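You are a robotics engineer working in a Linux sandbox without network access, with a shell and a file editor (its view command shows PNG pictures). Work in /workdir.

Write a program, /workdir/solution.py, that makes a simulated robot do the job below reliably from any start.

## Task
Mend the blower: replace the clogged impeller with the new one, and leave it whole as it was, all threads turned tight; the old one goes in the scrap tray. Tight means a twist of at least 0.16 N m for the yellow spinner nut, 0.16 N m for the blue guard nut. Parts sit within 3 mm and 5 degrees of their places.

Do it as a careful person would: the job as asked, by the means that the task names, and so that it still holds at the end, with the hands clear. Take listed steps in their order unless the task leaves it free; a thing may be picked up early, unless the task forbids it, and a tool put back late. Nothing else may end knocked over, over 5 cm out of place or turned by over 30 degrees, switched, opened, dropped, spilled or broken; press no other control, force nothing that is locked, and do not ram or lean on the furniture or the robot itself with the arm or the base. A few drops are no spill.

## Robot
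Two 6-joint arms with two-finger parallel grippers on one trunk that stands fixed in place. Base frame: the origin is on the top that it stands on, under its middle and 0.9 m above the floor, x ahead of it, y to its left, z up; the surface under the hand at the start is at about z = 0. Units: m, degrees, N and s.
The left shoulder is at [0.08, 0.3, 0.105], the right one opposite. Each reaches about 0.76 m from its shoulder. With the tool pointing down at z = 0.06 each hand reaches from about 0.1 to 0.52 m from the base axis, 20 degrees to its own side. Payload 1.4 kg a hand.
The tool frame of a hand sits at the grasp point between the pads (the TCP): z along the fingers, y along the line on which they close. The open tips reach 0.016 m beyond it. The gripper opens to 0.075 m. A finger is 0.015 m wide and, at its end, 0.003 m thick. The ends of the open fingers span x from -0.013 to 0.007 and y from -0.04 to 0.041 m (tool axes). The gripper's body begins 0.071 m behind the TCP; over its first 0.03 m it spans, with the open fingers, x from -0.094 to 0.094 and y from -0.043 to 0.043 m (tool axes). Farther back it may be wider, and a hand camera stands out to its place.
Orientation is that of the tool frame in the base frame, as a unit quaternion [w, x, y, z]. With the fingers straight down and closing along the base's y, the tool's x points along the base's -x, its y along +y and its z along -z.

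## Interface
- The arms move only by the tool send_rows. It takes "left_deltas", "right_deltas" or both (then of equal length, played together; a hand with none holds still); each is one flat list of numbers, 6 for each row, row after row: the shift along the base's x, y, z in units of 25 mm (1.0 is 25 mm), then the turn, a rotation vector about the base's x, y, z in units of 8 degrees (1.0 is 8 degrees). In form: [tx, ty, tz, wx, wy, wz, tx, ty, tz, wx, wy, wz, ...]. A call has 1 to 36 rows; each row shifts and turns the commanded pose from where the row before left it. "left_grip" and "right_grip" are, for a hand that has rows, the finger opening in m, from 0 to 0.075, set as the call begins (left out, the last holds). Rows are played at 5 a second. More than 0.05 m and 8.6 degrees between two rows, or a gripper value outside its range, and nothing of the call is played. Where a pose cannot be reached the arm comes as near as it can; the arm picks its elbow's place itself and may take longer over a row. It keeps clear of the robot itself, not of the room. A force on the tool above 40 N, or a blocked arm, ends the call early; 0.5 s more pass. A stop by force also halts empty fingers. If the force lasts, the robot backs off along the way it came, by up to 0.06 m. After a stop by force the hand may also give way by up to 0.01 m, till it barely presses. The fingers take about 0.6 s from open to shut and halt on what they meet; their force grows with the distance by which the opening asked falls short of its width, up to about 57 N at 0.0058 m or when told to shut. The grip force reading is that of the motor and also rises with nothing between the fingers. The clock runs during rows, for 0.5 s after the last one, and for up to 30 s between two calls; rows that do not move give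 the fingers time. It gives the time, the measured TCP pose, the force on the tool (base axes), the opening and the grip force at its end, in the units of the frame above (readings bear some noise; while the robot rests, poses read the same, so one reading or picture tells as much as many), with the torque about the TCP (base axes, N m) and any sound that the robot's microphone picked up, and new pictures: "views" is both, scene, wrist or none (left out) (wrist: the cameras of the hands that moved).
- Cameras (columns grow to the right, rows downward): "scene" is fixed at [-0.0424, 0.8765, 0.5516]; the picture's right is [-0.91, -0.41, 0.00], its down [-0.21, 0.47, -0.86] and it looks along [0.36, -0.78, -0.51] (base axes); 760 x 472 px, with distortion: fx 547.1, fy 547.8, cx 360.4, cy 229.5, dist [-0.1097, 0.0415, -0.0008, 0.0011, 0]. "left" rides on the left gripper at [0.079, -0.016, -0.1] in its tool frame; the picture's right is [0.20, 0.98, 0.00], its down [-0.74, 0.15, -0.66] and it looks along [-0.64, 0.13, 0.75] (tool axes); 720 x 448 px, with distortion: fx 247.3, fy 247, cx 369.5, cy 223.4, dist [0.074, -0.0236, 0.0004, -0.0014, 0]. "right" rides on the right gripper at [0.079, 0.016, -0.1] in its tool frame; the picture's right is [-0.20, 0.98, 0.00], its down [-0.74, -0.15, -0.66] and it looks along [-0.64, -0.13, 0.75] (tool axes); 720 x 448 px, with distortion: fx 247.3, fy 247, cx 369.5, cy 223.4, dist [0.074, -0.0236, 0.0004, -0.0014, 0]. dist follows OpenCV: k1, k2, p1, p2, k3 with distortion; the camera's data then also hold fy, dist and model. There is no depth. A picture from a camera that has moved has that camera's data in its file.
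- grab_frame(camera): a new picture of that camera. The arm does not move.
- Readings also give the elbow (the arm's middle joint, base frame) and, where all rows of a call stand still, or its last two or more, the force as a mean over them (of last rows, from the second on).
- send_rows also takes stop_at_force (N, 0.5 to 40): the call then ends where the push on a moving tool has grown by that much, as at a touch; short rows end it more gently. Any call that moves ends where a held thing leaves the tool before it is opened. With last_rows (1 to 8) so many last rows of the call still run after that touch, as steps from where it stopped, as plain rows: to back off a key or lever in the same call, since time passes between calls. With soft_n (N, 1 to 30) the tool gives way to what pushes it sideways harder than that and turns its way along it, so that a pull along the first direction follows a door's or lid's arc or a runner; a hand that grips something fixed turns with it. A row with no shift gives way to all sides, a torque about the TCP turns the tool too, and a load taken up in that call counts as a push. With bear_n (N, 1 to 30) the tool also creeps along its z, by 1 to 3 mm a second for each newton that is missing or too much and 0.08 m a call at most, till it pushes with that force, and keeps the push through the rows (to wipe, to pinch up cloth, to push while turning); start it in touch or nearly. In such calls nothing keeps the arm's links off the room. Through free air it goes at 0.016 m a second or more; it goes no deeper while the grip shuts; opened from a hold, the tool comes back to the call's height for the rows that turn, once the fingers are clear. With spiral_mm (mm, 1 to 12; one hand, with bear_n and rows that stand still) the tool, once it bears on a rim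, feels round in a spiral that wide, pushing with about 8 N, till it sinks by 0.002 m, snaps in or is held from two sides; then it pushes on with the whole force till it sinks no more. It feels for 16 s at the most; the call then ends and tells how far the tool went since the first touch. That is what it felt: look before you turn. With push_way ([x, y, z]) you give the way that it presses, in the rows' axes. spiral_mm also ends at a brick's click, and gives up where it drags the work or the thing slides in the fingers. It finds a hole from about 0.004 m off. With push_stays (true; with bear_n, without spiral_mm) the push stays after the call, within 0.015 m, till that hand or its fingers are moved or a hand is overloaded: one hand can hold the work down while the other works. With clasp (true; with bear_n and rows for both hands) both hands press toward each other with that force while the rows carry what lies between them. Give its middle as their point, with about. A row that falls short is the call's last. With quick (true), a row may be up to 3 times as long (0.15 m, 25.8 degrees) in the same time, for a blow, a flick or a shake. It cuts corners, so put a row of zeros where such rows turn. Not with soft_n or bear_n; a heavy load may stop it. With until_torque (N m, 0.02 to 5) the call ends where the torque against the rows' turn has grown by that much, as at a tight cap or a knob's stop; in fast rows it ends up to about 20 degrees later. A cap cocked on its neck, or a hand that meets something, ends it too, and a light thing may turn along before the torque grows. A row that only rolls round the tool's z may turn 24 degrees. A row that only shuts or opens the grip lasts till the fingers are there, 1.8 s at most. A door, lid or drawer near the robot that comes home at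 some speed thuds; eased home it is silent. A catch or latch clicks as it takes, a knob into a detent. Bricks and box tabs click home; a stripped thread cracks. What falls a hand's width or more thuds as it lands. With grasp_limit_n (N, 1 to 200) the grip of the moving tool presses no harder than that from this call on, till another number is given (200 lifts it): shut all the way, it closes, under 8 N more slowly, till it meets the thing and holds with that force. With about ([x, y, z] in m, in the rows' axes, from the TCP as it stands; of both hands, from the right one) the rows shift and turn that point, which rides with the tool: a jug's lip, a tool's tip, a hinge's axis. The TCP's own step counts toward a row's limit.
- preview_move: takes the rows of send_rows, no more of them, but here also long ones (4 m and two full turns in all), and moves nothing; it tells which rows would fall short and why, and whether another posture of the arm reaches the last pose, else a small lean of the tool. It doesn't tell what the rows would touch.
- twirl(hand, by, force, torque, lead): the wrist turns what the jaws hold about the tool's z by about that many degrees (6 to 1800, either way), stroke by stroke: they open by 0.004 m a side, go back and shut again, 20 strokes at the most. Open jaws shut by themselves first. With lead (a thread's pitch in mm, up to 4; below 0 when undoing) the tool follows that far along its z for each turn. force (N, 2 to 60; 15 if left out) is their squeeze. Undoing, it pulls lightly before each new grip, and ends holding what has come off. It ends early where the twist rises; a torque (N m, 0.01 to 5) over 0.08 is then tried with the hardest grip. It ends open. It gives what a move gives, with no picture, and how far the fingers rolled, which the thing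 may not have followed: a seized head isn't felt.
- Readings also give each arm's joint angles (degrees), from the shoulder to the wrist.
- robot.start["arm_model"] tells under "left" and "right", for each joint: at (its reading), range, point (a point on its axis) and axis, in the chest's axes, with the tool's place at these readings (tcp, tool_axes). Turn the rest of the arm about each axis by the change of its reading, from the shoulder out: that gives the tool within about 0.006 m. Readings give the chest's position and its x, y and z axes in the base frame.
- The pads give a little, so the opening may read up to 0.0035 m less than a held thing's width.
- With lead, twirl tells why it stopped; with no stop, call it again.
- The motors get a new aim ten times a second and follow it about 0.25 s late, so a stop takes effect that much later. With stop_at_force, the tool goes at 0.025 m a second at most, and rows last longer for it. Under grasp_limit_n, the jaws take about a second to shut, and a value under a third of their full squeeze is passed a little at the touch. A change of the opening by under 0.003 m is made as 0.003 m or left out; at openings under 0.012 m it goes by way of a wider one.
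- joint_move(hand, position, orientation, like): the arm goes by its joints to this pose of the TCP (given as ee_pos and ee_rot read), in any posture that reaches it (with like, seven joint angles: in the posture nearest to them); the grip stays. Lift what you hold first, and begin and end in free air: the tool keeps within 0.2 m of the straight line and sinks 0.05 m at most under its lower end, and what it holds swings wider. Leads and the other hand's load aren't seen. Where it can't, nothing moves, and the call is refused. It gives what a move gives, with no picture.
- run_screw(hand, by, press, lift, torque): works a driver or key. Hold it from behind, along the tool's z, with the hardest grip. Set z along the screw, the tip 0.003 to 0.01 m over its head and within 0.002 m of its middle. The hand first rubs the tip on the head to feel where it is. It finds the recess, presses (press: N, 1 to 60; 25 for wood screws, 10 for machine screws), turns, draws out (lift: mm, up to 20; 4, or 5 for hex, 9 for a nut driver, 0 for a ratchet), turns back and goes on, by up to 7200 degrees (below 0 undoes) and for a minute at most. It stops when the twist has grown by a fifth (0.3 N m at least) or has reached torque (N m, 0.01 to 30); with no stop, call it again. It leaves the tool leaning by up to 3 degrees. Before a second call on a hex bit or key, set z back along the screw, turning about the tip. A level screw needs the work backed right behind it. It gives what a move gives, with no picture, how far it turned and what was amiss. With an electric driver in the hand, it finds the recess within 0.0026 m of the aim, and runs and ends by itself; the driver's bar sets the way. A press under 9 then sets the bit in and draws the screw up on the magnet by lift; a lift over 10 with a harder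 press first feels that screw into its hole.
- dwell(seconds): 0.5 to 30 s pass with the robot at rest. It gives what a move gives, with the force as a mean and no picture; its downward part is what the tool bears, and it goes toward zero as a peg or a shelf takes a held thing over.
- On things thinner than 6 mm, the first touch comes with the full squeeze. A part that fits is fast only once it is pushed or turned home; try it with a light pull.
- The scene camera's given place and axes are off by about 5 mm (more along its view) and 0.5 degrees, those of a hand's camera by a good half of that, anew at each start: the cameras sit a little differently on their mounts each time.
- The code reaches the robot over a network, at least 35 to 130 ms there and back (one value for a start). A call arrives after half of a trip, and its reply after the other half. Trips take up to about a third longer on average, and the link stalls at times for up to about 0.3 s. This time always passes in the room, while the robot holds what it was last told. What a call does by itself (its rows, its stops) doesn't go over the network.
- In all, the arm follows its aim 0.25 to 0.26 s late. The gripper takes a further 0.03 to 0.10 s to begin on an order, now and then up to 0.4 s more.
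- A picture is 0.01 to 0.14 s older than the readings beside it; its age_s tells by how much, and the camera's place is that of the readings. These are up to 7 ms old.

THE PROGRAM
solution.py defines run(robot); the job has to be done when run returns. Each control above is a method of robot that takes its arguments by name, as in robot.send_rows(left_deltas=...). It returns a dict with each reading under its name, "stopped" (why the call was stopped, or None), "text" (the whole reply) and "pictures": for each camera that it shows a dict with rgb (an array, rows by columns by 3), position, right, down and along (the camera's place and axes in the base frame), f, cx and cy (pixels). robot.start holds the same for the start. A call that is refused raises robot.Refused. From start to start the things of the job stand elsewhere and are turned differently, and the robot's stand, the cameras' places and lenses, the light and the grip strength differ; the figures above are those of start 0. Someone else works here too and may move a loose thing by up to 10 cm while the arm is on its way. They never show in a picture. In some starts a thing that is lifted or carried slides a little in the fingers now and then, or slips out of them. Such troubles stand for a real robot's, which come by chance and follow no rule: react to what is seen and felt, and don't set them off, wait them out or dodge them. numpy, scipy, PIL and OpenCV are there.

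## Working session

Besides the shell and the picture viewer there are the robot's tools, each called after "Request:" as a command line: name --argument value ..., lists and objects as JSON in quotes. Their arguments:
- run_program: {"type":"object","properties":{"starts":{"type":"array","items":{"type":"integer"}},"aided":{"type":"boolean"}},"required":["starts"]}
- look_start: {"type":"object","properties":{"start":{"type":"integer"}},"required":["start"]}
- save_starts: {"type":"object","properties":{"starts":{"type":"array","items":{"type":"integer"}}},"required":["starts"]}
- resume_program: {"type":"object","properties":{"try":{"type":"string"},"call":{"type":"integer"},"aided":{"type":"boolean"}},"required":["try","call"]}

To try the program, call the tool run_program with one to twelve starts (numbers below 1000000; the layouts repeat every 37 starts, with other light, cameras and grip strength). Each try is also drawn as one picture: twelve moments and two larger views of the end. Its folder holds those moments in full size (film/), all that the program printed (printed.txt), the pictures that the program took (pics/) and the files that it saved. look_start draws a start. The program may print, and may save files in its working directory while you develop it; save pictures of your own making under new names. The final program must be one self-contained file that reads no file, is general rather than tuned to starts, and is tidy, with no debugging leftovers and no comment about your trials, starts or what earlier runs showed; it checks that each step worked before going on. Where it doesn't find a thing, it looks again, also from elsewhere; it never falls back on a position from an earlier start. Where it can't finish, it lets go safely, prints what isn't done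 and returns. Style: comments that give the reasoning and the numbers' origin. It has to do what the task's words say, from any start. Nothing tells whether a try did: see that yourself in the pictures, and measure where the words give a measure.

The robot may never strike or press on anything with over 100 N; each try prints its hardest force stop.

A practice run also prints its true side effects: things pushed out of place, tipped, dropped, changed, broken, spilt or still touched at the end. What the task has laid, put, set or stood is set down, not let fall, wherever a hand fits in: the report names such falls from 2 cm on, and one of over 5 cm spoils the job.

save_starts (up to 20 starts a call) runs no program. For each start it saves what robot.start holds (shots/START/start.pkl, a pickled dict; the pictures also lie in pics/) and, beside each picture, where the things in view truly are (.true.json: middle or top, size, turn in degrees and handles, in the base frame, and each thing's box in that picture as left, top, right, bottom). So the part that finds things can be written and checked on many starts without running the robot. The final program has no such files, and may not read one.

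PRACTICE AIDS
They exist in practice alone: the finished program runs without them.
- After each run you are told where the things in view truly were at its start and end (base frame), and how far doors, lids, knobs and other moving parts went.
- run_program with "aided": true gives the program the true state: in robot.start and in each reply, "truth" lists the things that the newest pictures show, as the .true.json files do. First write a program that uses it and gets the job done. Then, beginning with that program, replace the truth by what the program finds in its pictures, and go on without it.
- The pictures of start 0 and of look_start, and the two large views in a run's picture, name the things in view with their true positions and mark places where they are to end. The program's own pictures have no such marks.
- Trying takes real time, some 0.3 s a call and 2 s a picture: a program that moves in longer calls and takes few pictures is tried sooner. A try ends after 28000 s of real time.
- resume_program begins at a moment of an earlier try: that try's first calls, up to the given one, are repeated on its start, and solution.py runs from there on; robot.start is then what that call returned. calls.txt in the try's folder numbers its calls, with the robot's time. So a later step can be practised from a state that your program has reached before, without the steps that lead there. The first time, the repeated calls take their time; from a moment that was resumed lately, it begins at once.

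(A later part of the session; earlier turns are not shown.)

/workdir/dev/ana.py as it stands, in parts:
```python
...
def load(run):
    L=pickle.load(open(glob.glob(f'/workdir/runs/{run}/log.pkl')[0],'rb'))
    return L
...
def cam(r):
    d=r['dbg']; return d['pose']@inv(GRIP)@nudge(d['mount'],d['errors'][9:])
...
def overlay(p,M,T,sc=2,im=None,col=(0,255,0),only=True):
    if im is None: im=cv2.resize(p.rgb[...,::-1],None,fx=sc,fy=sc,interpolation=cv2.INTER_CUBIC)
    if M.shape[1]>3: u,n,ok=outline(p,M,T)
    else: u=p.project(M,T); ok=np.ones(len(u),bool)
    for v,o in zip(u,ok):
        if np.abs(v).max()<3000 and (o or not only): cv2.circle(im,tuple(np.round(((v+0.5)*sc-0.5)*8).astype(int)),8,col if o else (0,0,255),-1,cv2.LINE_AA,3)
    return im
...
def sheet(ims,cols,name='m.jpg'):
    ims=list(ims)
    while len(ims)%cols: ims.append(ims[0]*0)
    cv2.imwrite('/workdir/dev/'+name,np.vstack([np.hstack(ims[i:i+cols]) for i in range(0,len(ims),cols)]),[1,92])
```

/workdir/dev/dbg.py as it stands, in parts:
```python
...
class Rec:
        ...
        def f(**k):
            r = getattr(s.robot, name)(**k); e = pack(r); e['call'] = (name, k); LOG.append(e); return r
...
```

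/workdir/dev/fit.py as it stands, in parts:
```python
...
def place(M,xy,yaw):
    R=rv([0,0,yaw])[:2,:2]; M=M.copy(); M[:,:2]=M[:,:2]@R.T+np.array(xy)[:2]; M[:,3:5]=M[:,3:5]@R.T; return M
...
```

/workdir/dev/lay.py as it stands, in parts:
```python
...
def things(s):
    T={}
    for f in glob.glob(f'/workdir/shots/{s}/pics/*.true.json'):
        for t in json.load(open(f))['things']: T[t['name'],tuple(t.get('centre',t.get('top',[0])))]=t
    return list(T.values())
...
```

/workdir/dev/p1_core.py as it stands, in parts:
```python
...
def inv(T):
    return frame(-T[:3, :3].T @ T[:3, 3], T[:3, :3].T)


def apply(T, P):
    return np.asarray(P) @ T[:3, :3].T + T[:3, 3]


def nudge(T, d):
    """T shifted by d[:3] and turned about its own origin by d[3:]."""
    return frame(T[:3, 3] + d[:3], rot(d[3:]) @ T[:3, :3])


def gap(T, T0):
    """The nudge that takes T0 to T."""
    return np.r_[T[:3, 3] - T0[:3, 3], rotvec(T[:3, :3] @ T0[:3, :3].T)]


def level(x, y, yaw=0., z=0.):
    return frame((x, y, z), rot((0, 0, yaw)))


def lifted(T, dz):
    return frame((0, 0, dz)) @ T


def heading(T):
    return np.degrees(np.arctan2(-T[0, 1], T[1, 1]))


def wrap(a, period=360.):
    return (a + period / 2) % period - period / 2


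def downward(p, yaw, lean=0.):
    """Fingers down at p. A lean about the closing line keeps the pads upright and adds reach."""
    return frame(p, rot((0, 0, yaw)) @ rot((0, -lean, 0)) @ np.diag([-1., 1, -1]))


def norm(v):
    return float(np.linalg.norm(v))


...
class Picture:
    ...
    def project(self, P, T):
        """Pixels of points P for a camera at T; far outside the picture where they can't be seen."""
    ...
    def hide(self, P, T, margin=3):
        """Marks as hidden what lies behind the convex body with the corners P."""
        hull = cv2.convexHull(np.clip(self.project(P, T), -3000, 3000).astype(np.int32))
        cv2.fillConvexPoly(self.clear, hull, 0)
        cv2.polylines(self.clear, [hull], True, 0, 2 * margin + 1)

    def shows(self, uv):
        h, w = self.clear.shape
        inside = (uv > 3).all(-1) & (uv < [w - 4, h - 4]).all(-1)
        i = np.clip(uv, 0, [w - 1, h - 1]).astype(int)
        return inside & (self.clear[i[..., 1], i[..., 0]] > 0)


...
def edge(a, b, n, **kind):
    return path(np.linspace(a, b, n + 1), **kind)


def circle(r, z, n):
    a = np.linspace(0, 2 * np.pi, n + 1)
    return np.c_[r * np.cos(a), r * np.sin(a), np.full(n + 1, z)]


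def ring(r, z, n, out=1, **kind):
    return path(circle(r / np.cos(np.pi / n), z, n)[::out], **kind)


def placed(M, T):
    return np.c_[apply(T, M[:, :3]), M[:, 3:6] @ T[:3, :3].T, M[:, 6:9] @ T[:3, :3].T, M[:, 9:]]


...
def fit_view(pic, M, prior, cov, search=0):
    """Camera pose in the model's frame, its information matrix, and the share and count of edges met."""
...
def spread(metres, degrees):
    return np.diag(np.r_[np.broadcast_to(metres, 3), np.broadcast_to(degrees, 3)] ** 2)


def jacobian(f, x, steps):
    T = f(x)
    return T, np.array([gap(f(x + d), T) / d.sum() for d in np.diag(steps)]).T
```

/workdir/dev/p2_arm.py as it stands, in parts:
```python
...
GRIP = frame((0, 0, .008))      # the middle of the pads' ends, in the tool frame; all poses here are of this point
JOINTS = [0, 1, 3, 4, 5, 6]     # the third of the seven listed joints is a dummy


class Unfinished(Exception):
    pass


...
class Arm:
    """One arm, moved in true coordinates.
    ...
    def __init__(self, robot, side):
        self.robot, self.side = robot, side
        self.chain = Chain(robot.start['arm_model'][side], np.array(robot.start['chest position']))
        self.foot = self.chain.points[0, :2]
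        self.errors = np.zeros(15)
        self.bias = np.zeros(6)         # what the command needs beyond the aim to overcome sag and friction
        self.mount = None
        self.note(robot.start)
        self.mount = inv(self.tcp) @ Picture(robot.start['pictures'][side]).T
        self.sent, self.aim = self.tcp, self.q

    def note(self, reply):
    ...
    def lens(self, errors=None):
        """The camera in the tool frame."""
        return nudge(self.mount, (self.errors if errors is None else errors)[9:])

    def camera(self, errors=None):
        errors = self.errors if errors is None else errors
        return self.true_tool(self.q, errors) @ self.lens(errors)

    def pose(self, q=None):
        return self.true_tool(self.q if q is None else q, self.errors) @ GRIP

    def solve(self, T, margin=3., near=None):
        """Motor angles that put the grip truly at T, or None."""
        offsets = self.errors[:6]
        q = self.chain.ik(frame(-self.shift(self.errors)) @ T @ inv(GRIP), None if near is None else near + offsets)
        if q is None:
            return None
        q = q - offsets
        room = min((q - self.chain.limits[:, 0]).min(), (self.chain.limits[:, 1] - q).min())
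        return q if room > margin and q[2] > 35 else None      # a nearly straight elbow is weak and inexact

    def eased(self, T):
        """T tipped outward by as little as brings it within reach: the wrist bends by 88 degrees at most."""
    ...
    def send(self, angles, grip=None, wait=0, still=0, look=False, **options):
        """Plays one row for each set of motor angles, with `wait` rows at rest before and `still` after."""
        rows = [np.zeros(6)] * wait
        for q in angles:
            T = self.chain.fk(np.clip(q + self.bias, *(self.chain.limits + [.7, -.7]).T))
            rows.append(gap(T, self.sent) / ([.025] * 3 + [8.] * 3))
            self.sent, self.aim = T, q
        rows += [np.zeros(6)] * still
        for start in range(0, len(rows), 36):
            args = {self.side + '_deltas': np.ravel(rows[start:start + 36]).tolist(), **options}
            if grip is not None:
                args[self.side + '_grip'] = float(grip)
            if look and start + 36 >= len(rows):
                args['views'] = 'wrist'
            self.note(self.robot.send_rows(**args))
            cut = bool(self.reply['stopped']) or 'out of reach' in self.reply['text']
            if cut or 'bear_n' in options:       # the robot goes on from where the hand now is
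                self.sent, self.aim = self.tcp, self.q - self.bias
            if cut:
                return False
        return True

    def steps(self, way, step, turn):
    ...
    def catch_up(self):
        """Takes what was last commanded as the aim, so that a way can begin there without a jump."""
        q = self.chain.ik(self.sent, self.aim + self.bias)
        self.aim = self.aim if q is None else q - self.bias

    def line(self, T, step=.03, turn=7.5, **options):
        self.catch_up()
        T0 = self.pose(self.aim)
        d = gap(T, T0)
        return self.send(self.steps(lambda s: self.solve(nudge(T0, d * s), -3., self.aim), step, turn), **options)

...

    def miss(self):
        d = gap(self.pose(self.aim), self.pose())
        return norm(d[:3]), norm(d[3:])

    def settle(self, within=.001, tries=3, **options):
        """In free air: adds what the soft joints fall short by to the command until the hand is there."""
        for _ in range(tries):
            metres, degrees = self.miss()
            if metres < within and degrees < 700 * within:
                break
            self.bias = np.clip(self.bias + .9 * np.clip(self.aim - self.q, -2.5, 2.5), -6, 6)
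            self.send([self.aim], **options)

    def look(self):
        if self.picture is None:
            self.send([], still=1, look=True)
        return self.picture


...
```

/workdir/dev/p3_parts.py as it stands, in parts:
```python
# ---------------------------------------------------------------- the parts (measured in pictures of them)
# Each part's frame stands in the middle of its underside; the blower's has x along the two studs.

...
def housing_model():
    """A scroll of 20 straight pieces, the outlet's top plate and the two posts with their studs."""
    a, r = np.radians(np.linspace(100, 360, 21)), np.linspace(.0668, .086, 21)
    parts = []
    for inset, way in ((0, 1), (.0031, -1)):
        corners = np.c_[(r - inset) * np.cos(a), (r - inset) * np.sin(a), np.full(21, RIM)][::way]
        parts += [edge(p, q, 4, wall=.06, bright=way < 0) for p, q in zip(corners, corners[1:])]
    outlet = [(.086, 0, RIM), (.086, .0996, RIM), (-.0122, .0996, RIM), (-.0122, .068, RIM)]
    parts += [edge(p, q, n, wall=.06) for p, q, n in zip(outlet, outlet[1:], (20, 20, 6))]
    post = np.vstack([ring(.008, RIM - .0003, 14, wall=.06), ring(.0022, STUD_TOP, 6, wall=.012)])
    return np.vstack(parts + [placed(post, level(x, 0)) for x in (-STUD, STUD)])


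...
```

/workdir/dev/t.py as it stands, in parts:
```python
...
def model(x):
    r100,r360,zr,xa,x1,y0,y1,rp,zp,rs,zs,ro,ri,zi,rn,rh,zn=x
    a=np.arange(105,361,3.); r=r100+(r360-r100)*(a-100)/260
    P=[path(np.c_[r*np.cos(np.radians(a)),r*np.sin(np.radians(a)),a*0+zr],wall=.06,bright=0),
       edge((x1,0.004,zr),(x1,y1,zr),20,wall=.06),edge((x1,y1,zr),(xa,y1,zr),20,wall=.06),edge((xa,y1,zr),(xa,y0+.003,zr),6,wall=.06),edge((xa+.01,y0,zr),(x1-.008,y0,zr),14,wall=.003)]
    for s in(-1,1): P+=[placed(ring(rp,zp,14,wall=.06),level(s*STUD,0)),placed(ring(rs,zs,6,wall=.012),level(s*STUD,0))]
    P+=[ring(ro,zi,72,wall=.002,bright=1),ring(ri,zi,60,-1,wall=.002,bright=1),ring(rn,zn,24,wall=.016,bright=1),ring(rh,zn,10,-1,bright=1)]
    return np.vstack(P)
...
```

```bash
cd /workdir/dev; cp p2_arm.py old/p2_arm_v1.py; cp p3_parts.py old/p3_v1.py; git init -q . 2>/dev/null; rm p2_arm.py p3_parts.py
cat > p2_parts.py <<'E'


# ---------------------------------------------------------------- the parts (measured in pictures of them)
# Each part's frame stands in the middle of its underside; the blower's has x along the two studs.

STUD = .098                         # from the shaft to each guard stud
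RIM, STUD_TOP = .116, .128          # heights of the housing's rim and of the studs' tips
FLOOR, SHAFT_TOP = .049, .092       # heights of the impeller's seat and of the shaft's tip
HUB = .036                          # height of an impeller's hub
PITCH = .001                        # of all three threads, which are right-handed


def guard_model():
    parts = [ring(.087, .004, 120, wall=.004), ring(.060, .004, 96, -1, wall=.004, bright=1),
             ring(.036, .004, 32, -1, wall=.003, bright=1), ring(.039, .004, 32, wall=.003, bright=1),
             ring(.012, .024, 24, wall=.02)]
    for a, b in ((.017, .033), (.042, .057)):
        spoke = np.vstack([edge((a, -.0018, .004), (b, -.0018, .004), 4, wall=.003, bright=1),
                           edge((b, .0018, .004), (a, .0018, .004), 4, wall=.003, bright=1)])
        parts += [placed(spoke, level(0, 0, 45 * k)) for k in range(8)]
    ear = [(.088, -.012, .004), (.110, -.012, .004), (.110, .012, .004), (.088, .012, .004)]
    ear = np.vstack([edge(p, q, 6, wall=.004) for p, q in zip(ear, ear[1:])])
    return np.vstack(parts + [ear, placed(ear, level(0, 0, 180))])


def housing_model():
    """A scroll of 20 straight pieces, the outlet's top plate and the two posts with their studs."""
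    a, r = np.radians(np.linspace(100, 360, 21)), np.linspace(.0668, .086, 21)
    parts = []
    for inset, way in ((0, 1), (.0031, -1)):
        corners = np.c_[(r - inset) * np.cos(a), (r - inset) * np.sin(a), np.full(21, RIM)][::way]
        parts += [edge(p, q, 4, wall=.06, bright=way < 0) for p, q in zip(corners, corners[1:])]
    outlet = [(.086, 0, RIM), (.086, .0996, RIM), (-.0122, .0996, RIM), (-.0122, .068, RIM)]
    parts += [edge(p, q, n, wall=.06) for p, q, n in zip(outlet, outlet[1:], (20, 20, 6))]
    post = np.vstack([ring(.008, RIM - .0003, 14, wall=.06), ring(.0022, STUD_TOP, 6, wall=.012)])
    return np.vstack(parts + [placed(post, level(x, 0)) for x in (-STUD, STUD)])


GUARD, HOUSING = guard_model(), housing_model()
OUTLET = HOUSING[(HOUSING[:, 1] > .03) & (np.hypot(HOUSING[:, 0], HOUSING[:, 1]) > .094)]   # shows beside the guard
NUT = np.vstack([ring(.0128, .016, 32, wall=.016), ring(.0128, 0, 32, wall=-.016), ring(.0031, .016, 12, -1, bright=1)])
IMPELLER = np.vstack([ring(.0518, .0518, 72, wall=.002), ring(.0428, .0518, 60, -1, wall=.002, bright=1)])
TRAY = np.vstack([placed(edge((.08, -.08, .03), (.08, .08, .03), 16), level(0, 0, 90 * k)) for k in range(4)])

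# Corners of the right hand's open fingers in the tool frame: tip, knee and shoulder of the outer edge
# that faces the camera, then front tip, back tip and root of the pad.
FINGERS = np.array([[[8.4, -37.5, 14.2], [9.2, -41.8, -14.5], [10.1, -54.1, -46.8],
                     [6.9, -37.5, 17.8], [-7.4, -37.5, 17.4], [-47.3, -37.5, -35.4]],
                    [[9.8, 38.8, 14.0], [10.6, 43.9, -16.7], [11.4, 59.6, -56.0],
                     [7.1, 37.5, 13.8], [-8.1, 37.5, 10.9], [-41.5, 37.5, -53.3]]]) / 1000
WIDE = .075


def fingers(side, width):
    closed = (WIDE - width) / 2 * np.array([[[0, 1, 0]], [[0, -1, 0]]])
    return (FINGERS + closed) * [1, 1 if side == 'right' else -1, 1]


def finger_model(side, width):
    parts = []
    for tip, knee, shoulder, front, back, root in fingers(side, width):
        out = np.array([0, np.sign(tip[1]), 0])
        parts += [edge(tip, knee, 10, out=out), edge(knee, shoulder, 16, out=out)[1:-2],
                  edge(front, back, 3, out=-out), edge(back, root, 24, out=-out)[:-3]]
    return np.vstack(parts)


def hide_hand(pic, side, width, lens):
    for tip, knee, shoulder, front, back, root in fingers(side, width):
        inner = [[v[0], front[1], v[2]] for v in (knee, shoulder)]
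        pic.hide([tip, front, back, knee, inner[0], (back + root) / 2], lens)
        pic.hide([knee, shoulder, shoulder - [0, 0, .03], *inner, (back + root) / 2, root], lens)
    pic.clear[int(pic.project(np.array([.011, 0, -.06]), lens)[1]):] = 0       # the gripper's body


# ---------------------------------------------------------------- finding things in a picture

CELL = .003
GRID = np.stack(np.meshgrid(np.arange(-.18, .78, CELL), np.arange(-.9, .9, CELL)), -1)     # all within reach


def from_above(pic, T, image, z):
    """`image` laid out on GRID at the height z, and which cells are in sight and not too aslant."""
    u = pic.project(np.dstack([GRID, np.full(GRID.shape[:2], z)]), T).astype(np.float32)
    steep = np.linalg.norm(GRID - T[:2, 3], axis=2) < 2 * (T[2, 3] - z)
    return cv2.remap(image, u[..., 0], u[..., 1], cv2.INTER_LINEAR), pic.shows(u) & steep


def best_cells(scores, yaws, count):
    """(x, y, yaw, score) of the highest peaks that lie apart."""
    best, found = np.max(scores, 0), []
    for _ in range(count):
        i, j = np.unravel_index(best.argmax(), best.shape)
        found.append((*GRID[i, j], yaws[np.argmax([s[i, j] for s in scores])], best[i, j]))
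        cv2.circle(best, (int(j), int(i)), 7, -1e6, -1)
    return found


def shape_matches(pic, T, M, z, yaws):
    """Places at which the picture's edges run the way the model's do, on the model's main level."""
    height = np.median(M[:, 2])
    M = M[np.abs(M[:, 2] - height) < .006]
    view, seen = from_above(pic, T, np.sqrt(cv2.GaussianBlur(pic.smooth, (0, 0), 1) + 10), z + height)
    gx, gy = cv2.Sobel(view, -1, 1, 0), cv2.Sobel(view, -1, 0, 1)
    a, b, power = [cv2.GaussianBlur(v.sum(2), (0, 0), .8) for v in (gx * gx - gy * gy, 2 * gx * gy, gx * gx + gy * gy)]
    weight = (seen / (power + 3)).astype(np.float32)        # 3: about what the counter's speckles give
    half, scores = int(np.abs(M[:, :2]).max() * 1.5 / CELL), []
    for yaw in yaws:
        m = placed(M, level(0, 0, yaw))
        kernels = np.zeros((2, 2 * half + 1, 2 * half + 1), np.float32)
        j, i = (np.round(m[:, :2] / CELL).astype(int) + half).T
        np.add.at(kernels, (0, i, j), m[:, 3] ** 2 - m[:, 4] ** 2)
        np.add.at(kernels, (1, i, j), 2 * m[:, 3] * m[:, 4])
        scores.append((cv2.filter2D(a * weight, -1, kernels[0]) + cv2.filter2D(b * weight, -1, kernels[1])) / len(m))
    return [c for c in best_cells(scores, yaws, 3) if c[3] > .1]


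def tint(pic, colour):
    """How blue, yellow or red each pixel is, from 0 to 1, after taking out the light's cast."""
    grey = np.median(pic.smooth[::4, ::4] / (pic.smooth[::4, ::4].mean(2, keepdims=True) + 1), (0, 1))
    r, g, b = np.moveaxis(pic.smooth / np.clip(grey, .85, 1.15).astype(np.float32), 2, 0)
    excess = {'blue': b - r, 'yellow': np.minimum(r, g) - b - (r - g).clip(0), 'red': r - g - np.abs(g - b)}[colour]
    return np.clip((excess / (np.maximum(r, b) + 20) - .12) / .2, 0, 1)


def colour_matches(pic, T, colour, z, half, square):
    """Places at which a disc or square is filled with the colour and a band round it is not.

    What is out of sight counts neither way, so a thing that is partly hidden is still placed rightly.
    """
    view, seen = from_above(pic, T, tint(pic, colour), z)
    x, y = np.meshgrid(*[np.arange(-1 - int(1.7 * half / CELL), 2 + int(1.7 * half / CELL)) * CELL] * 2)
    yaws, scores = np.arange(0, 90, 10) if square else [0], []
    for yaw in np.radians(yaws):
        along, across = x * np.cos(yaw) + y * np.sin(yaw), y * np.cos(yaw) - x * np.sin(yaw)
        size = np.maximum(np.abs(along), np.abs(across)) if square else np.hypot(x, y)
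        inside, band = np.float32(size < half), np.float32((size >= half) & (size < half + .02))
        scores.append((cv2.filter2D((2 * view - 1) * seen, -1, inside) - cv2.filter2D(view * seen, -1, band)) / inside.sum())
    return [c for c in best_cells(scores, yaws, 3) if c[3] > .15]


def bare_counter(pic, T):
    """Cells seen to be bare, and cells seen at all. The counter is evenly speckled; things are smooth or edged."""
    light = np.log(pic.rgb.astype(np.float32).mean(2) + 15)
    grain = np.abs(cv2.GaussianBlur(light, (0, 0), .9) - cv2.GaussianBlur(light, (0, 0), 2.2))
    grain = cv2.medianBlur(np.clip(grain * 4000, 0, 255).astype(np.uint8), 11)
    view, seen = from_above(pic, T, np.float32((grain > 30) & (grain < 200)), 0.)
    return seen & (cv2.GaussianBlur(view, (0, 0), 1.5) > .7), seen
E
python3 - <<'E'
s=open('/workdir/dev/old/p2_arm_v1.py').read()
s=s.replace('''class Unfinished(Exception):
    pass
''','''TRAVEL = .20                    # with the grip at this height, what it holds clears the blower by 0.03 m


class Setback(Exception):
    """A step went wrong in a way that a fresh start at it may mend."""
''')
s=s.replace("the third of the seven listed joints is a dummy\n\n\nTRAVEL","the third of the seven listed joints is a dummy\nTRAVEL")
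s=s.replace('Unfinished(','Setback(')
s=s.replace('''        self.mount = None
        self.note(robot.start)
        self.mount = inv(self.tcp) @ Picture(robot.start['pictures'][side]).T
''','''        self.load = self.held = None    # the part in the fingers, and its frame in that of the grip
        self.mount = None
        self.note(robot.start)
        self.mount = inv(self.tcp) @ Picture(robot.start['pictures'][side]).T
        self.note(robot.start)
''')
s=s.replace('''        room = min((q - self.chain.limits[:, 0]).min(), (self.chain.limits[:, 1] - q).min())
''','''        both = np.array([q, q + offsets])       # the limits bind the reading, the hard stops the true joint
        room = min((both - self.chain.limits[:, 0]).min(), (self.chain.limits[:, 1] - both).min())
''')
s=s.replace('''            if cut:
                return False
''','''            if self.load and self.width < self.load.width - .008:
                lost, self.load = self.load, None
                raise Setback(f'the {lost.name} left the fingers')
            if cut:
                return False
''')
s=s.replace('''        self.catch_up()
        q0, q1 =''','''        self.bias = np.zeros(6)
        self.catch_up()
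        q0, q1 =''')
s=s.replace('''    def miss(self):''','''    def raised(self, T):
        return self.eased(lifted(T, max(0., TRAVEL - T[2, 3])))

    def travel(self, T, grip=None, **options):
        """Goes to T over the top of things."""
        here = self.pose()
        legs = [(self.line, T)]
        if norm(T[:2, 3] - here[:2, 3]) > .02 or abs(wrap(heading(T) - heading(here))) > 20:
            legs = [(self.line, self.raised(here))] * bool(here[2, 3] < TRAVEL - .015)
            legs += [(self.swing, self.raised(T)), (self.line, T)] if T[2, 3] < TRAVEL - .03 else [(self.swing, T)]
        for move, goal in legs:
            if not move(goal, step=.04, **(dict(options, grip=grip) if goal is T else {})):
                raise Setback('the way was blocked')

    def miss(self):''')
s=s.replace("np.clip(self.bias + .9 * np.clip(self.aim - self.q, -2.5, 2.5), -6, 6)","np.clip(self.bias + .9 * (self.aim - self.q), -2.5, 2.5)")
i=s.index('    def look(self):')
s=s[:i]+'''    def look(self, past_load=True):
        """The picture from where the hand is, with the hand and, if so wished, what it holds blanked out."""
        if self.picture is None:
            self.send([], still=1, look=True)
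        self.picture.clear[:] = 1
        hide_hand(self.picture, self.side, self.width, self.lens())
        if self.load and past_load:
            P = self.load.model[:, :3]
            self.picture.hide(apply(GRIP @ self.held, np.vstack([P, P * [1, 1, 0]])), self.lens(), 5)
        return self.picture


class Survey:
    """Kalman filter over both arms' errors and the places (x, y, yaw, z) of the blower and of one loose part."""
    BLOWER, LOOSE = np.arange(30, 34), np.arange(34, 38)
    PLAY = spread(.0005, .15)       # play in the joints, which differs from picture to picture
    STEPS = np.array([.01] * 6 + [1e-5] * 6 + [.01] * 3 + [1e-5, 1e-5, .01, 1e-5])

    def __init__(self, arms):
        self.x = np.zeros(38)
        self.P = np.diag(np.r_[Arm.PRIOR, Arm.PRIOR, np.zeros(8)] ** 2)
        self.own = {arm.side: np.arange(15) + 15 * i for i, arm in enumerate(arms)}
        self.arms = arms

    def expect(self, slot, place, metres, degrees, height=0.):
        self.x[slot] = *place[:2, 3], heading(place), place[2, 3]
        self.P[slot, :] = self.P[:, slot] = 0
        self.loosen(slot, metres, degrees, height)

    def loosen(self, slot, metres, degrees, height=0.):
        self.P[slot, slot] += np.square([metres, metres, degrees, height])

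    def where(self, slot):
        return level(*self.x[slot])

    def predict(self, arm, slot):
        """The view as a function of the state, the part of the state that it needs, and its value and spread."""
        i = np.r_[self.own[arm.side], slot]

        def view(x):
            return inv(level(*x[15:])) @ arm.camera(x[:15])

        T, J = jacobian(view, self.x[i], self.STEPS)
        return view, i, T, J @ self.P[np.ix_(i, i)] @ J.T + self.PLAY

    def absorb(self, view, i, T, H, noise):
        """Takes in that a picture showed view(x[i]) to be T, with the information H."""
        x0, P = self.x[i], self.P[np.ix_(i, i)]
        x = x0
        for _ in range(3):
            Tx, J = jacobian(view, x, self.STEPS[:len(i)])
            W = np.linalg.inv(J @ P @ J.T + noise)
            step = self.P[:, i] @ J.T @ W @ (gap(T, Tx) + J @ (x - x0))
            x = x0 + step[i]
        C = self.P[:, i] @ J.T
        self.P = self.P - C @ (W - W @ np.linalg.solve(W + H, W)) @ C.T
        self.x = self.x + step
        for arm in self.arms:
            arm.errors = self.x[self.own[arm.side]]

    def observe(self, arm, model, slot, search=0):
        """Fits the model in the arm's picture; returns the camera's pose in the model's frame, or None."""
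        pic, joints = arm.look(), self.own[arm.side][:6]
        self.P[joints, joints] += .03 ** 2      # sag makes the offsets drift with the posture
        view, i, T0, S = self.predict(arm, slot)
        T, H, share, met = fit_view(pic, model, T0, S, search)
        d = gap(T, T0)
        self.last = share, met, d @ np.linalg.solve(S, d), d
        if share < .5 or met < min(30, len(model) / 4) or d @ np.linalg.solve(S, d) > 60:
            return None
        self.absorb(view, i, T, H, self.PLAY)
        return T

    def observe_fingers(self, arm):
        """The camera sits up to 5 mm off its given place; the fingers in its picture tell where."""
        pic, i, noise = arm.look(), self.own[arm.side], spread(.0005, .1)
        pic.clear[:] = 1
        T0, J = jacobian(arm.lens, self.x[i], self.STEPS[:15])
        T, H, share, met = fit_view(pic, finger_model(arm.side, arm.width), T0, J @ self.P[np.ix_(i, i)] @ J.T + noise, 20)
        self.last = share, met, 0, gap(T, T0)
        if share > .72:
            self.absorb(arm.lens, i, T, H, noise)
        return share > .72
'''
open('/workdir/dev/p3_arm.py','w').write(s)
E
cat > t4.py <<'E'
from ana import *
import time
from lay import things
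# finders on logged pictures (first calibration views, uncalibrated camera) and start pictures
for run,s in (('008_start0',0),('008_start3',3),('008_start4',4),('008_start23',23)):
    L=load(run); tt={t['name']:t for t in things(s) if 'centre' in t}
    for i in (2,3,4,5):
        r=L[i]; p=pic(r); d=r['dbg']; hide_hand(p,d['side'],r[d['side']+'_gripper_width'],nudge(d['mount'],d['errors'][9:])); T=cam(r)
        t0=time.time(); f=lambda C,n:[(int((c[0]-tt[n]['centre'][0])*1000),int((c[1]-tt[n]['centre'][1])*1000),int(c[2]),round(float(c[3]),2)) for c in C]
        print(s,i,'guard',f(shape_matches(p,T,GUARD,RIM,[0]),'grey inlet guard'),'imp',f(shape_matches(p,T,IMPELLER,0,[0]),'new impeller'),'tray',f(colour_matches(p,T,'red',.015,.08,True),'scrap tray'),'%.1fs'%(time.time()-t0))
E
python3 t4.py
```

```text
0 2 guard [(1, 2, 0, 0.49), (22, 20, 0, 0.19), (40, 35, 0, 0.18)] imp [(103, -311, 0, 0.37), (331, -113, 0, 0.37), (139, -296, 0, 0.32)] tray [(19, -11, 0, 0.36), (-1, -14, 10, 0.3), (16, -32, 70, 0.28)] 0.2s
0 3 guard [(-1, 2, 0, 0.46), (25, -6, 0, 0.21), (22, 14, 0, 0.17)] imp [(1, 0, 0, 0.88), (250, -188, 0, 0.42), (229, -56, 0, 0.42)] tray [(19, -14, 0, 0.56), (-1, -11, 10, 0.43), (16, -35, 80, 0.41)] 0.2s
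0 4 guard [(1, 0, 0, 0.48), (25, 2, 0, 0.18), (-25, -6, 0, 0.16)] imp [(-178, -266, 0, 0.38), (64, -326, 0, 0.36), (262, -449, 0, 0.34)] tray [] 0.2s
0 5 guard [(1, 0, 0, 0.39), (40, 35, 0, 0.16), (16, 23, 0, 0.15)] imp [(334, -110, 0, 0.39), (349, -125, 0, 0.31), (121, -329, 0, 0.3)] tray [(19, -8, 0, 0.4), (-1, -11, 10, 0.32), (16, -29, 80, 0.31)] 0.2s
3 2 guard [(-9, 13, 0, 0.3), (23, 55, 0, 0.17), (-9, 61, 0, 0.15)] imp [(129, -253, 0, 0.39), (303, -88, 0, 0.38), (396, -151, 0, 0.35)] tray [(-3, 0, 0, 0.31), (-24, -3, 10, 0.21), (17, 2, 0, 0.21)] 0.2s
3 3 guard [(0, 1, 0, 0.41), (26, -4, 0, 0.21), (14, -22, 0, 0.17)] imp [(-2, -4, 0, 0.92), (456, -448, 0, 0.45), (-5, 16, 0, 0.38)] tray [(17, -12, 0, 0.44), (14, -33, 0, 0.33), (38, -6, 10, 0.33)] 0.2s
3 4 guard [(2, 1, 0, 0.39), (26, -7, 0, 0.2), (11, -22, 0, 0.18)] imp [(-224, -391, 0, 0.47), (108, -289, 0, 0.35), (390, -487, 0, 0.34)] tray [] 0.2s
3 5 guard [(0, 4, 0, 0.28), (-6, -22, 0, 0.16), (44, -196, 0, 0.13)] imp [(333, -91, 0, 0.37), (222, -130, 0, 0.34), (243, -145, 0, 0.33)] tray [(20, -6, 0, 0.27), (0, -9, 10, 0.19), (41, -3, 0, 0.18)] 0.2s
4 2 guard [(0, 2, 0, 0.55), (26, 2, 0, 0.21), (14, -18, 0, 0.17)] imp [(-6, 11, 0, 0.84), (143, -228, 0, 0.37), (14, -78, 0, 0.35)] tray [(-19, 35, 10, 0.34), (-22, 14, 80, 0.3), (-40, 26, 50, 0.27)] 0.2s
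4 3 guard [(2, 2, 0, 0.52), (26, 5, 0, 0.2), (-45, 0, 0, 0.2)] imp [(-3, 2, 0, 0.87), (233, -51, 0, 0.44), (-177, -282, 0, 0.44)] tray [(10, -3, 10, 0.49), (7, 17, 10, 0.4), (28, 8, 20, 0.38)] 0.2s
4 4 guard [(0, 5, 0, 0.54), (26, 5, 0, 0.18), (-33, -33, 0, 0.16)] imp [(452, -168, 0, 0.45), (41, -456, 0, 0.44), (338, -105, 0, 0.37)] tray [] 0.2s
4 5 guard [(0, 2, 0, 0.42), (17, -18, 0, 0.2), (29, 0, 0, 0.15)] imp [(170, -42, 0, 0.45), (191, -39, 0, 0.41), (29, -81, 0, 0.39)] tray [(-10, 23, 10, 0.59), (-13, 2, 20, 0.51), (-7, 44, 0, 0.44)] 0.2s
23 2 guard [(6, 19, 0, 0.25), (39, 7, 0, 0.24), (27, 28, 0, 0.2)] imp [(201, 34, 0, 0.38), (249, 7, 0, 0.35), (444, -487, 0, 0.35)] tray [(51, 121, 70, 0.68), (78, 112, 50, 0.64), (21, 52, 70, 0.62)] 0.2s
23 3 guard [(0, 4, 0, 0.39), (24, 10, 0, 0.22), (-26, -1, 0, 0.21)] imp [(-194, -139, 0, 0.45), (180, -55, 0, 0.44), (156, -190, 0, 0.37)] tray [(-2, 28, 70, 0.46), (-23, 25, 0, 0.4), (-8, 7, 70, 0.36)] 0.2s
23 4 guard [(3, -1, 0, 0.39), (27, 7, 0, 0.23), (12, -25, 0, 0.22)] imp [(456, -157, 0, 0.39), (60, -424, 0, 0.38), (189, -295, 0, 0.38)] tray [] 0.2s
23 5 guard [(3, 1, 0, 0.3), (15, -19, 0, 0.23), (27, 10, 0, 0.19)] imp [(183, -55, 0, 0.44), (483, -448, 0, 0.43), (162, -43, 0, 0.37)] tray [(6, 25, 60, 0.7), (-8, 10, 50, 0.64), (-14, 31, 70, 0.54)] 0.2s
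```

```bash
cd /workdir/dev; cat > t5.py <<'E'
from ana import *
from lay import things
ims=[]
for run,s,i in (('008_start0',0,3),('008_start4',4,2),('008_start23',23,2),('008_start23',23,5)):
    L=load(run); tt={t['name']:t for t in things(s) if 'centre' in t}
    r=L[i]; p=pic(r); d=r['dbg']; hide_hand(p,d['side'],r[d['side']+'_gripper_width'],nudge(d['mount'],d['errors'][9:])); T=cam(r)
    t=tt['scrap tray']; v,seen=from_above(p,T,tint(p,'red'),.015); im=np.dstack([seen*80,v*255*seen,v*255]).astype(np.uint8)
    for P in placed(TRAY,level(*t['centre'][:2],t['yaw'])): cv2.circle(im,tuple(((P[:2]-GRID[0,0])/CELL).astype(int)),1,(0,255,0))
    ims.append(np.hstack([overlay(p,placed(TRAY,level(*t['centre'][:2],t['yaw']))[:,:3],T,1)[:320],np.rot90(im)[:, ::-1]]))
sheet(ims,1)
E
python3 t5.py
```

```text
(no output)
```

View /workdir/dev/m.jpg

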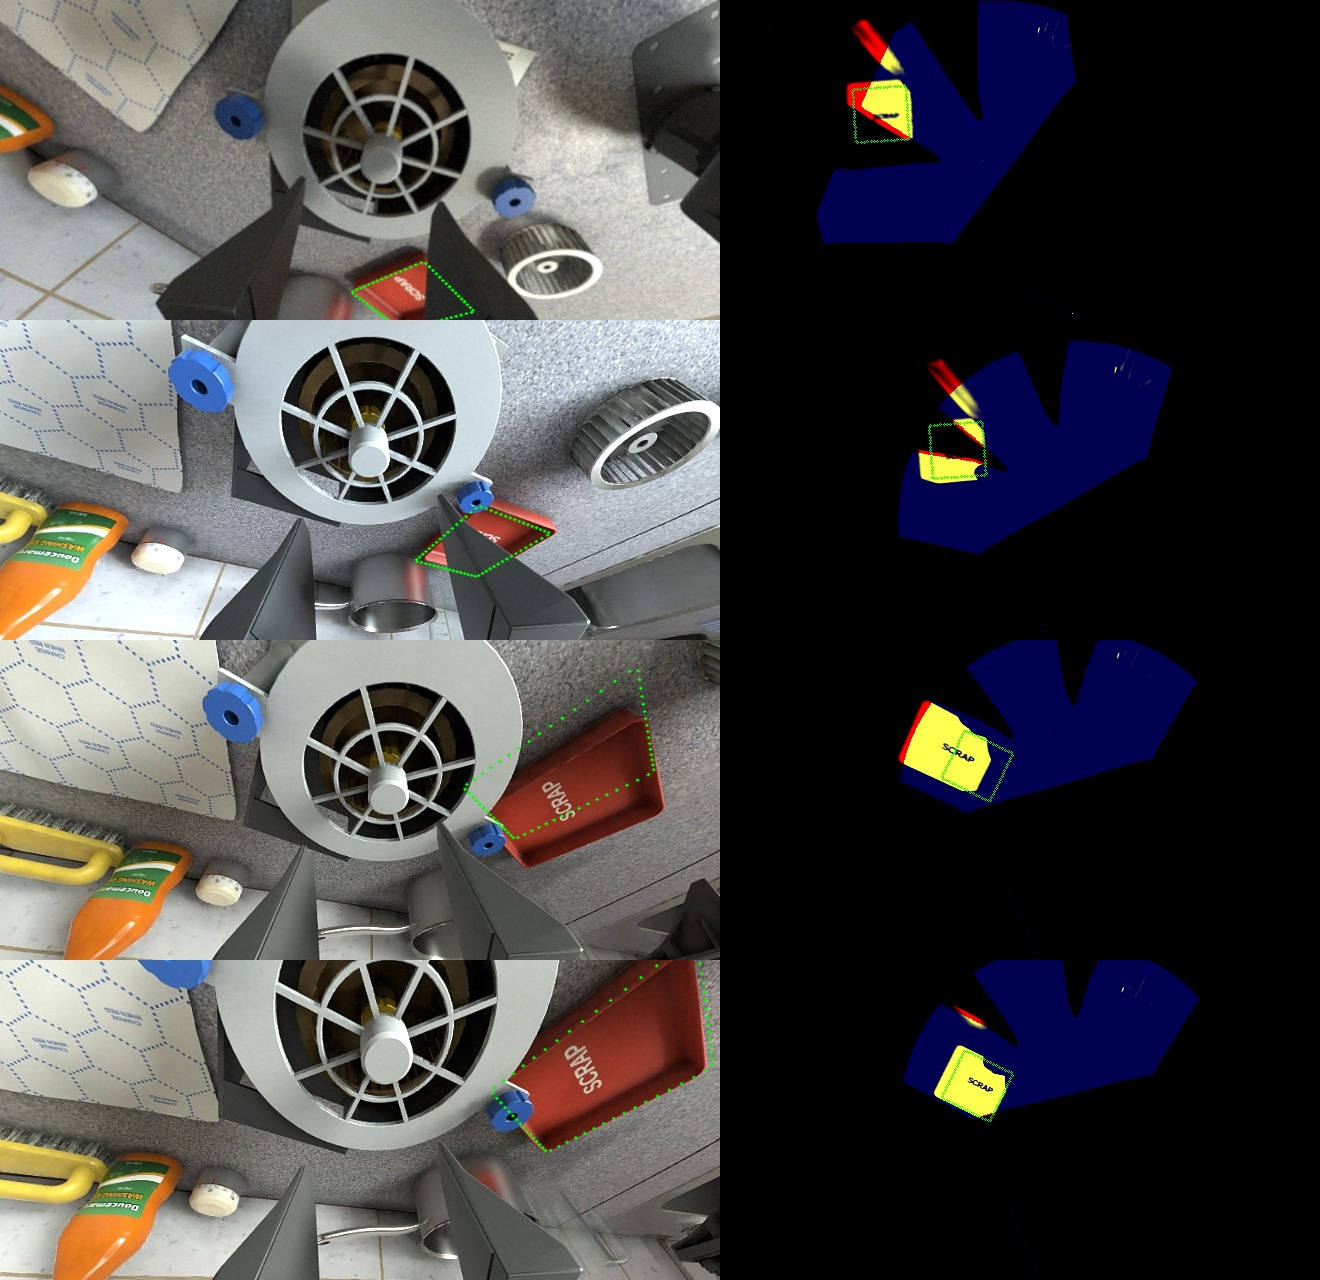

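```bash
cd /workdir/dev; cat > t6.py <<'E'
from ana import *
from lay import things
class R: pass
r=R(); r.start=pickle.load(open('/workdir/shots/0/start.pkl','rb')); a=Arm(r,'left')
print('min lean (deg) for z rows / r cols')
rs=np.arange(.1,.68,.04); print('     ',(rs*100).round().astype(int))
for z in (.012,.03,.08,.13,.17,.2,.23,.26,.3):
    row=[]
    for rr in rs:
        ok=[l for l in range(-30,75,3) if a.solve(downward([.06+rr,.3,z],0,l),4.) is not None]; row.append('%d..%d'%(ok[0],ok[-1]) if ok else '-')
    print(z,*row)
D=[]
for s in range(37):
    T=things(s); g=[t for t in T if t['name']=='grey inlet guard'][0]; f=np.array([.06,.3*np.sign(g['centre'][1])]); d=lambda n:sorted(round(norm(np.array(t['centre'][:2])-f),3) for t in T if t['name']==n and 'centre' in t)
    D.append((s,'A' if f[1]>0 else 'B',d('blue guard nut'),d('grey inlet guard'),d('new impeller'),d('scrap tray')))
for d in D: print(*d)
E
python3 t6.py | sed 's/\[//g;s/\]//g'
```

```text
min lean (deg) for z rows / r cols
      10 14 18 22 26 30 34 38 42 46 50 54 58 62 66
0.012 -30..36 -30..45 -30..48 -30..51 -30..54 -24..60 -18..69 -12..72 -6..72 3..72 12..72 21..72 30..72 39..72 48..72
0.03 -30..36 -30..45 -30..54 -30..54 -27..57 -21..63 -15..72 -9..72 -3..72 3..72 12..72 21..72 30..72 39..72 48..72
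0.08 -30..42 -27..51 -24..60 -21..69 -15..69 -12..72 -6..72 -3..72 3..72 9..72 18..72 27..72 33..72 42..72 51..72
0.13 6..51 -3..57 -6..66 -6..72 -3..72 -3..72 3..72 6..72 9..72 15..72 24..72 30..72 39..72 48..72 57..72
0.17 24..57 12..63 9..72 6..72 6..72 6..72 9..72 12..72 15..72 21..72 30..72 36..72 45..72 51..72 60..72
0.2 36..63 24..69 18..72 15..72 12..72 12..72 15..72 18..72 21..72 27..72 33..72 42..72 48..72 54..72 63..72
0.23 42..69 33..72 24..72 21..72 21..72 21..72 21..72 24..72 27..72 30..72 39..72 45..72 51..72 60..72 66..72
0.26 51..72 39..72 33..72 30..72 27..72 27..72 27..72 30..72 30..72 36..72 42..72 51..72 57..72 63..72 72..72
0.3 57..72 48..72 42..72 36..72 36..72 33..72 36..72 36..72 39..72 45..72 51..72 57..72 63..72 69..72 -
0 A 0.191, 0.383 0.287 0.195 0.395
1 A 0.165, 0.348 0.254 0.189 0.414
2 B 0.222, 0.386 0.299 0.405 0.551
3 A 0.324, 0.341 0.317 0.197 0.397
4 B 0.223, 0.341 0.271 0.485 0.588
5 B 0.193, 0.373 0.28 0.538 0.624
6 B 0.252, 0.351 0.289 0.469 0.518
7 A 0.173, 0.346 0.255 0.152 0.389
8 B 0.158, 0.336 0.244 0.531 0.574
9 A 0.358, 0.367 0.35 0.194 0.385
10 B 0.309, 0.375 0.329 0.424 0.522
11 B 0.333, 0.354 0.33 0.449 0.586
12 A 0.182, 0.358 0.267 0.177 0.364
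13 A 0.196, 0.298 0.233 0.196 0.391
14 A 0.163, 0.338 0.247 0.189 0.372
15 B 0.18, 0.311 0.234 0.385 0.52
16 B 0.18, 0.332 0.248 0.423 0.565
17 B 0.191, 0.381 0.285 0.453 0.566
18 A 0.184, 0.329 0.249 0.236 0.364
19 B 0.206, 0.356 0.274 0.473 0.598
20 B 0.305, 0.404 0.344 0.451 0.563
21 B 0.321, 0.326 0.308 0.456 0.522
22 B 0.273, 0.341 0.293 0.374 0.51
23 B 0.309, 0.431 0.362 0.467 0.548
24 B 0.173, 0.338 0.25 0.495 0.607
25 A 0.203, 0.339 0.262 0.216 0.361
26 B 0.308, 0.388 0.336 0.471 0.588
27 A 0.377, 0.386 0.369 0.215 0.374
28 B 0.298, 0.316 0.291 0.485 0.556
29 B 0.207, 0.365 0.279 0.493 0.555
30 B 0.238, 0.365 0.291 0.454 0.557
31 A 0.325, 0.425 0.365 0.21 0.397
32 A 0.239, 0.387 0.306 0.178 0.388
33 B 0.218, 0.31 0.25 0.444 0.539
34 B 0.134, 0.274 0.192 0.448 0.593
35 A 0.202, 0.39 0.295 0.197 0.369
36 B 0.193, 0.389 0.291 0.479 0.553
```

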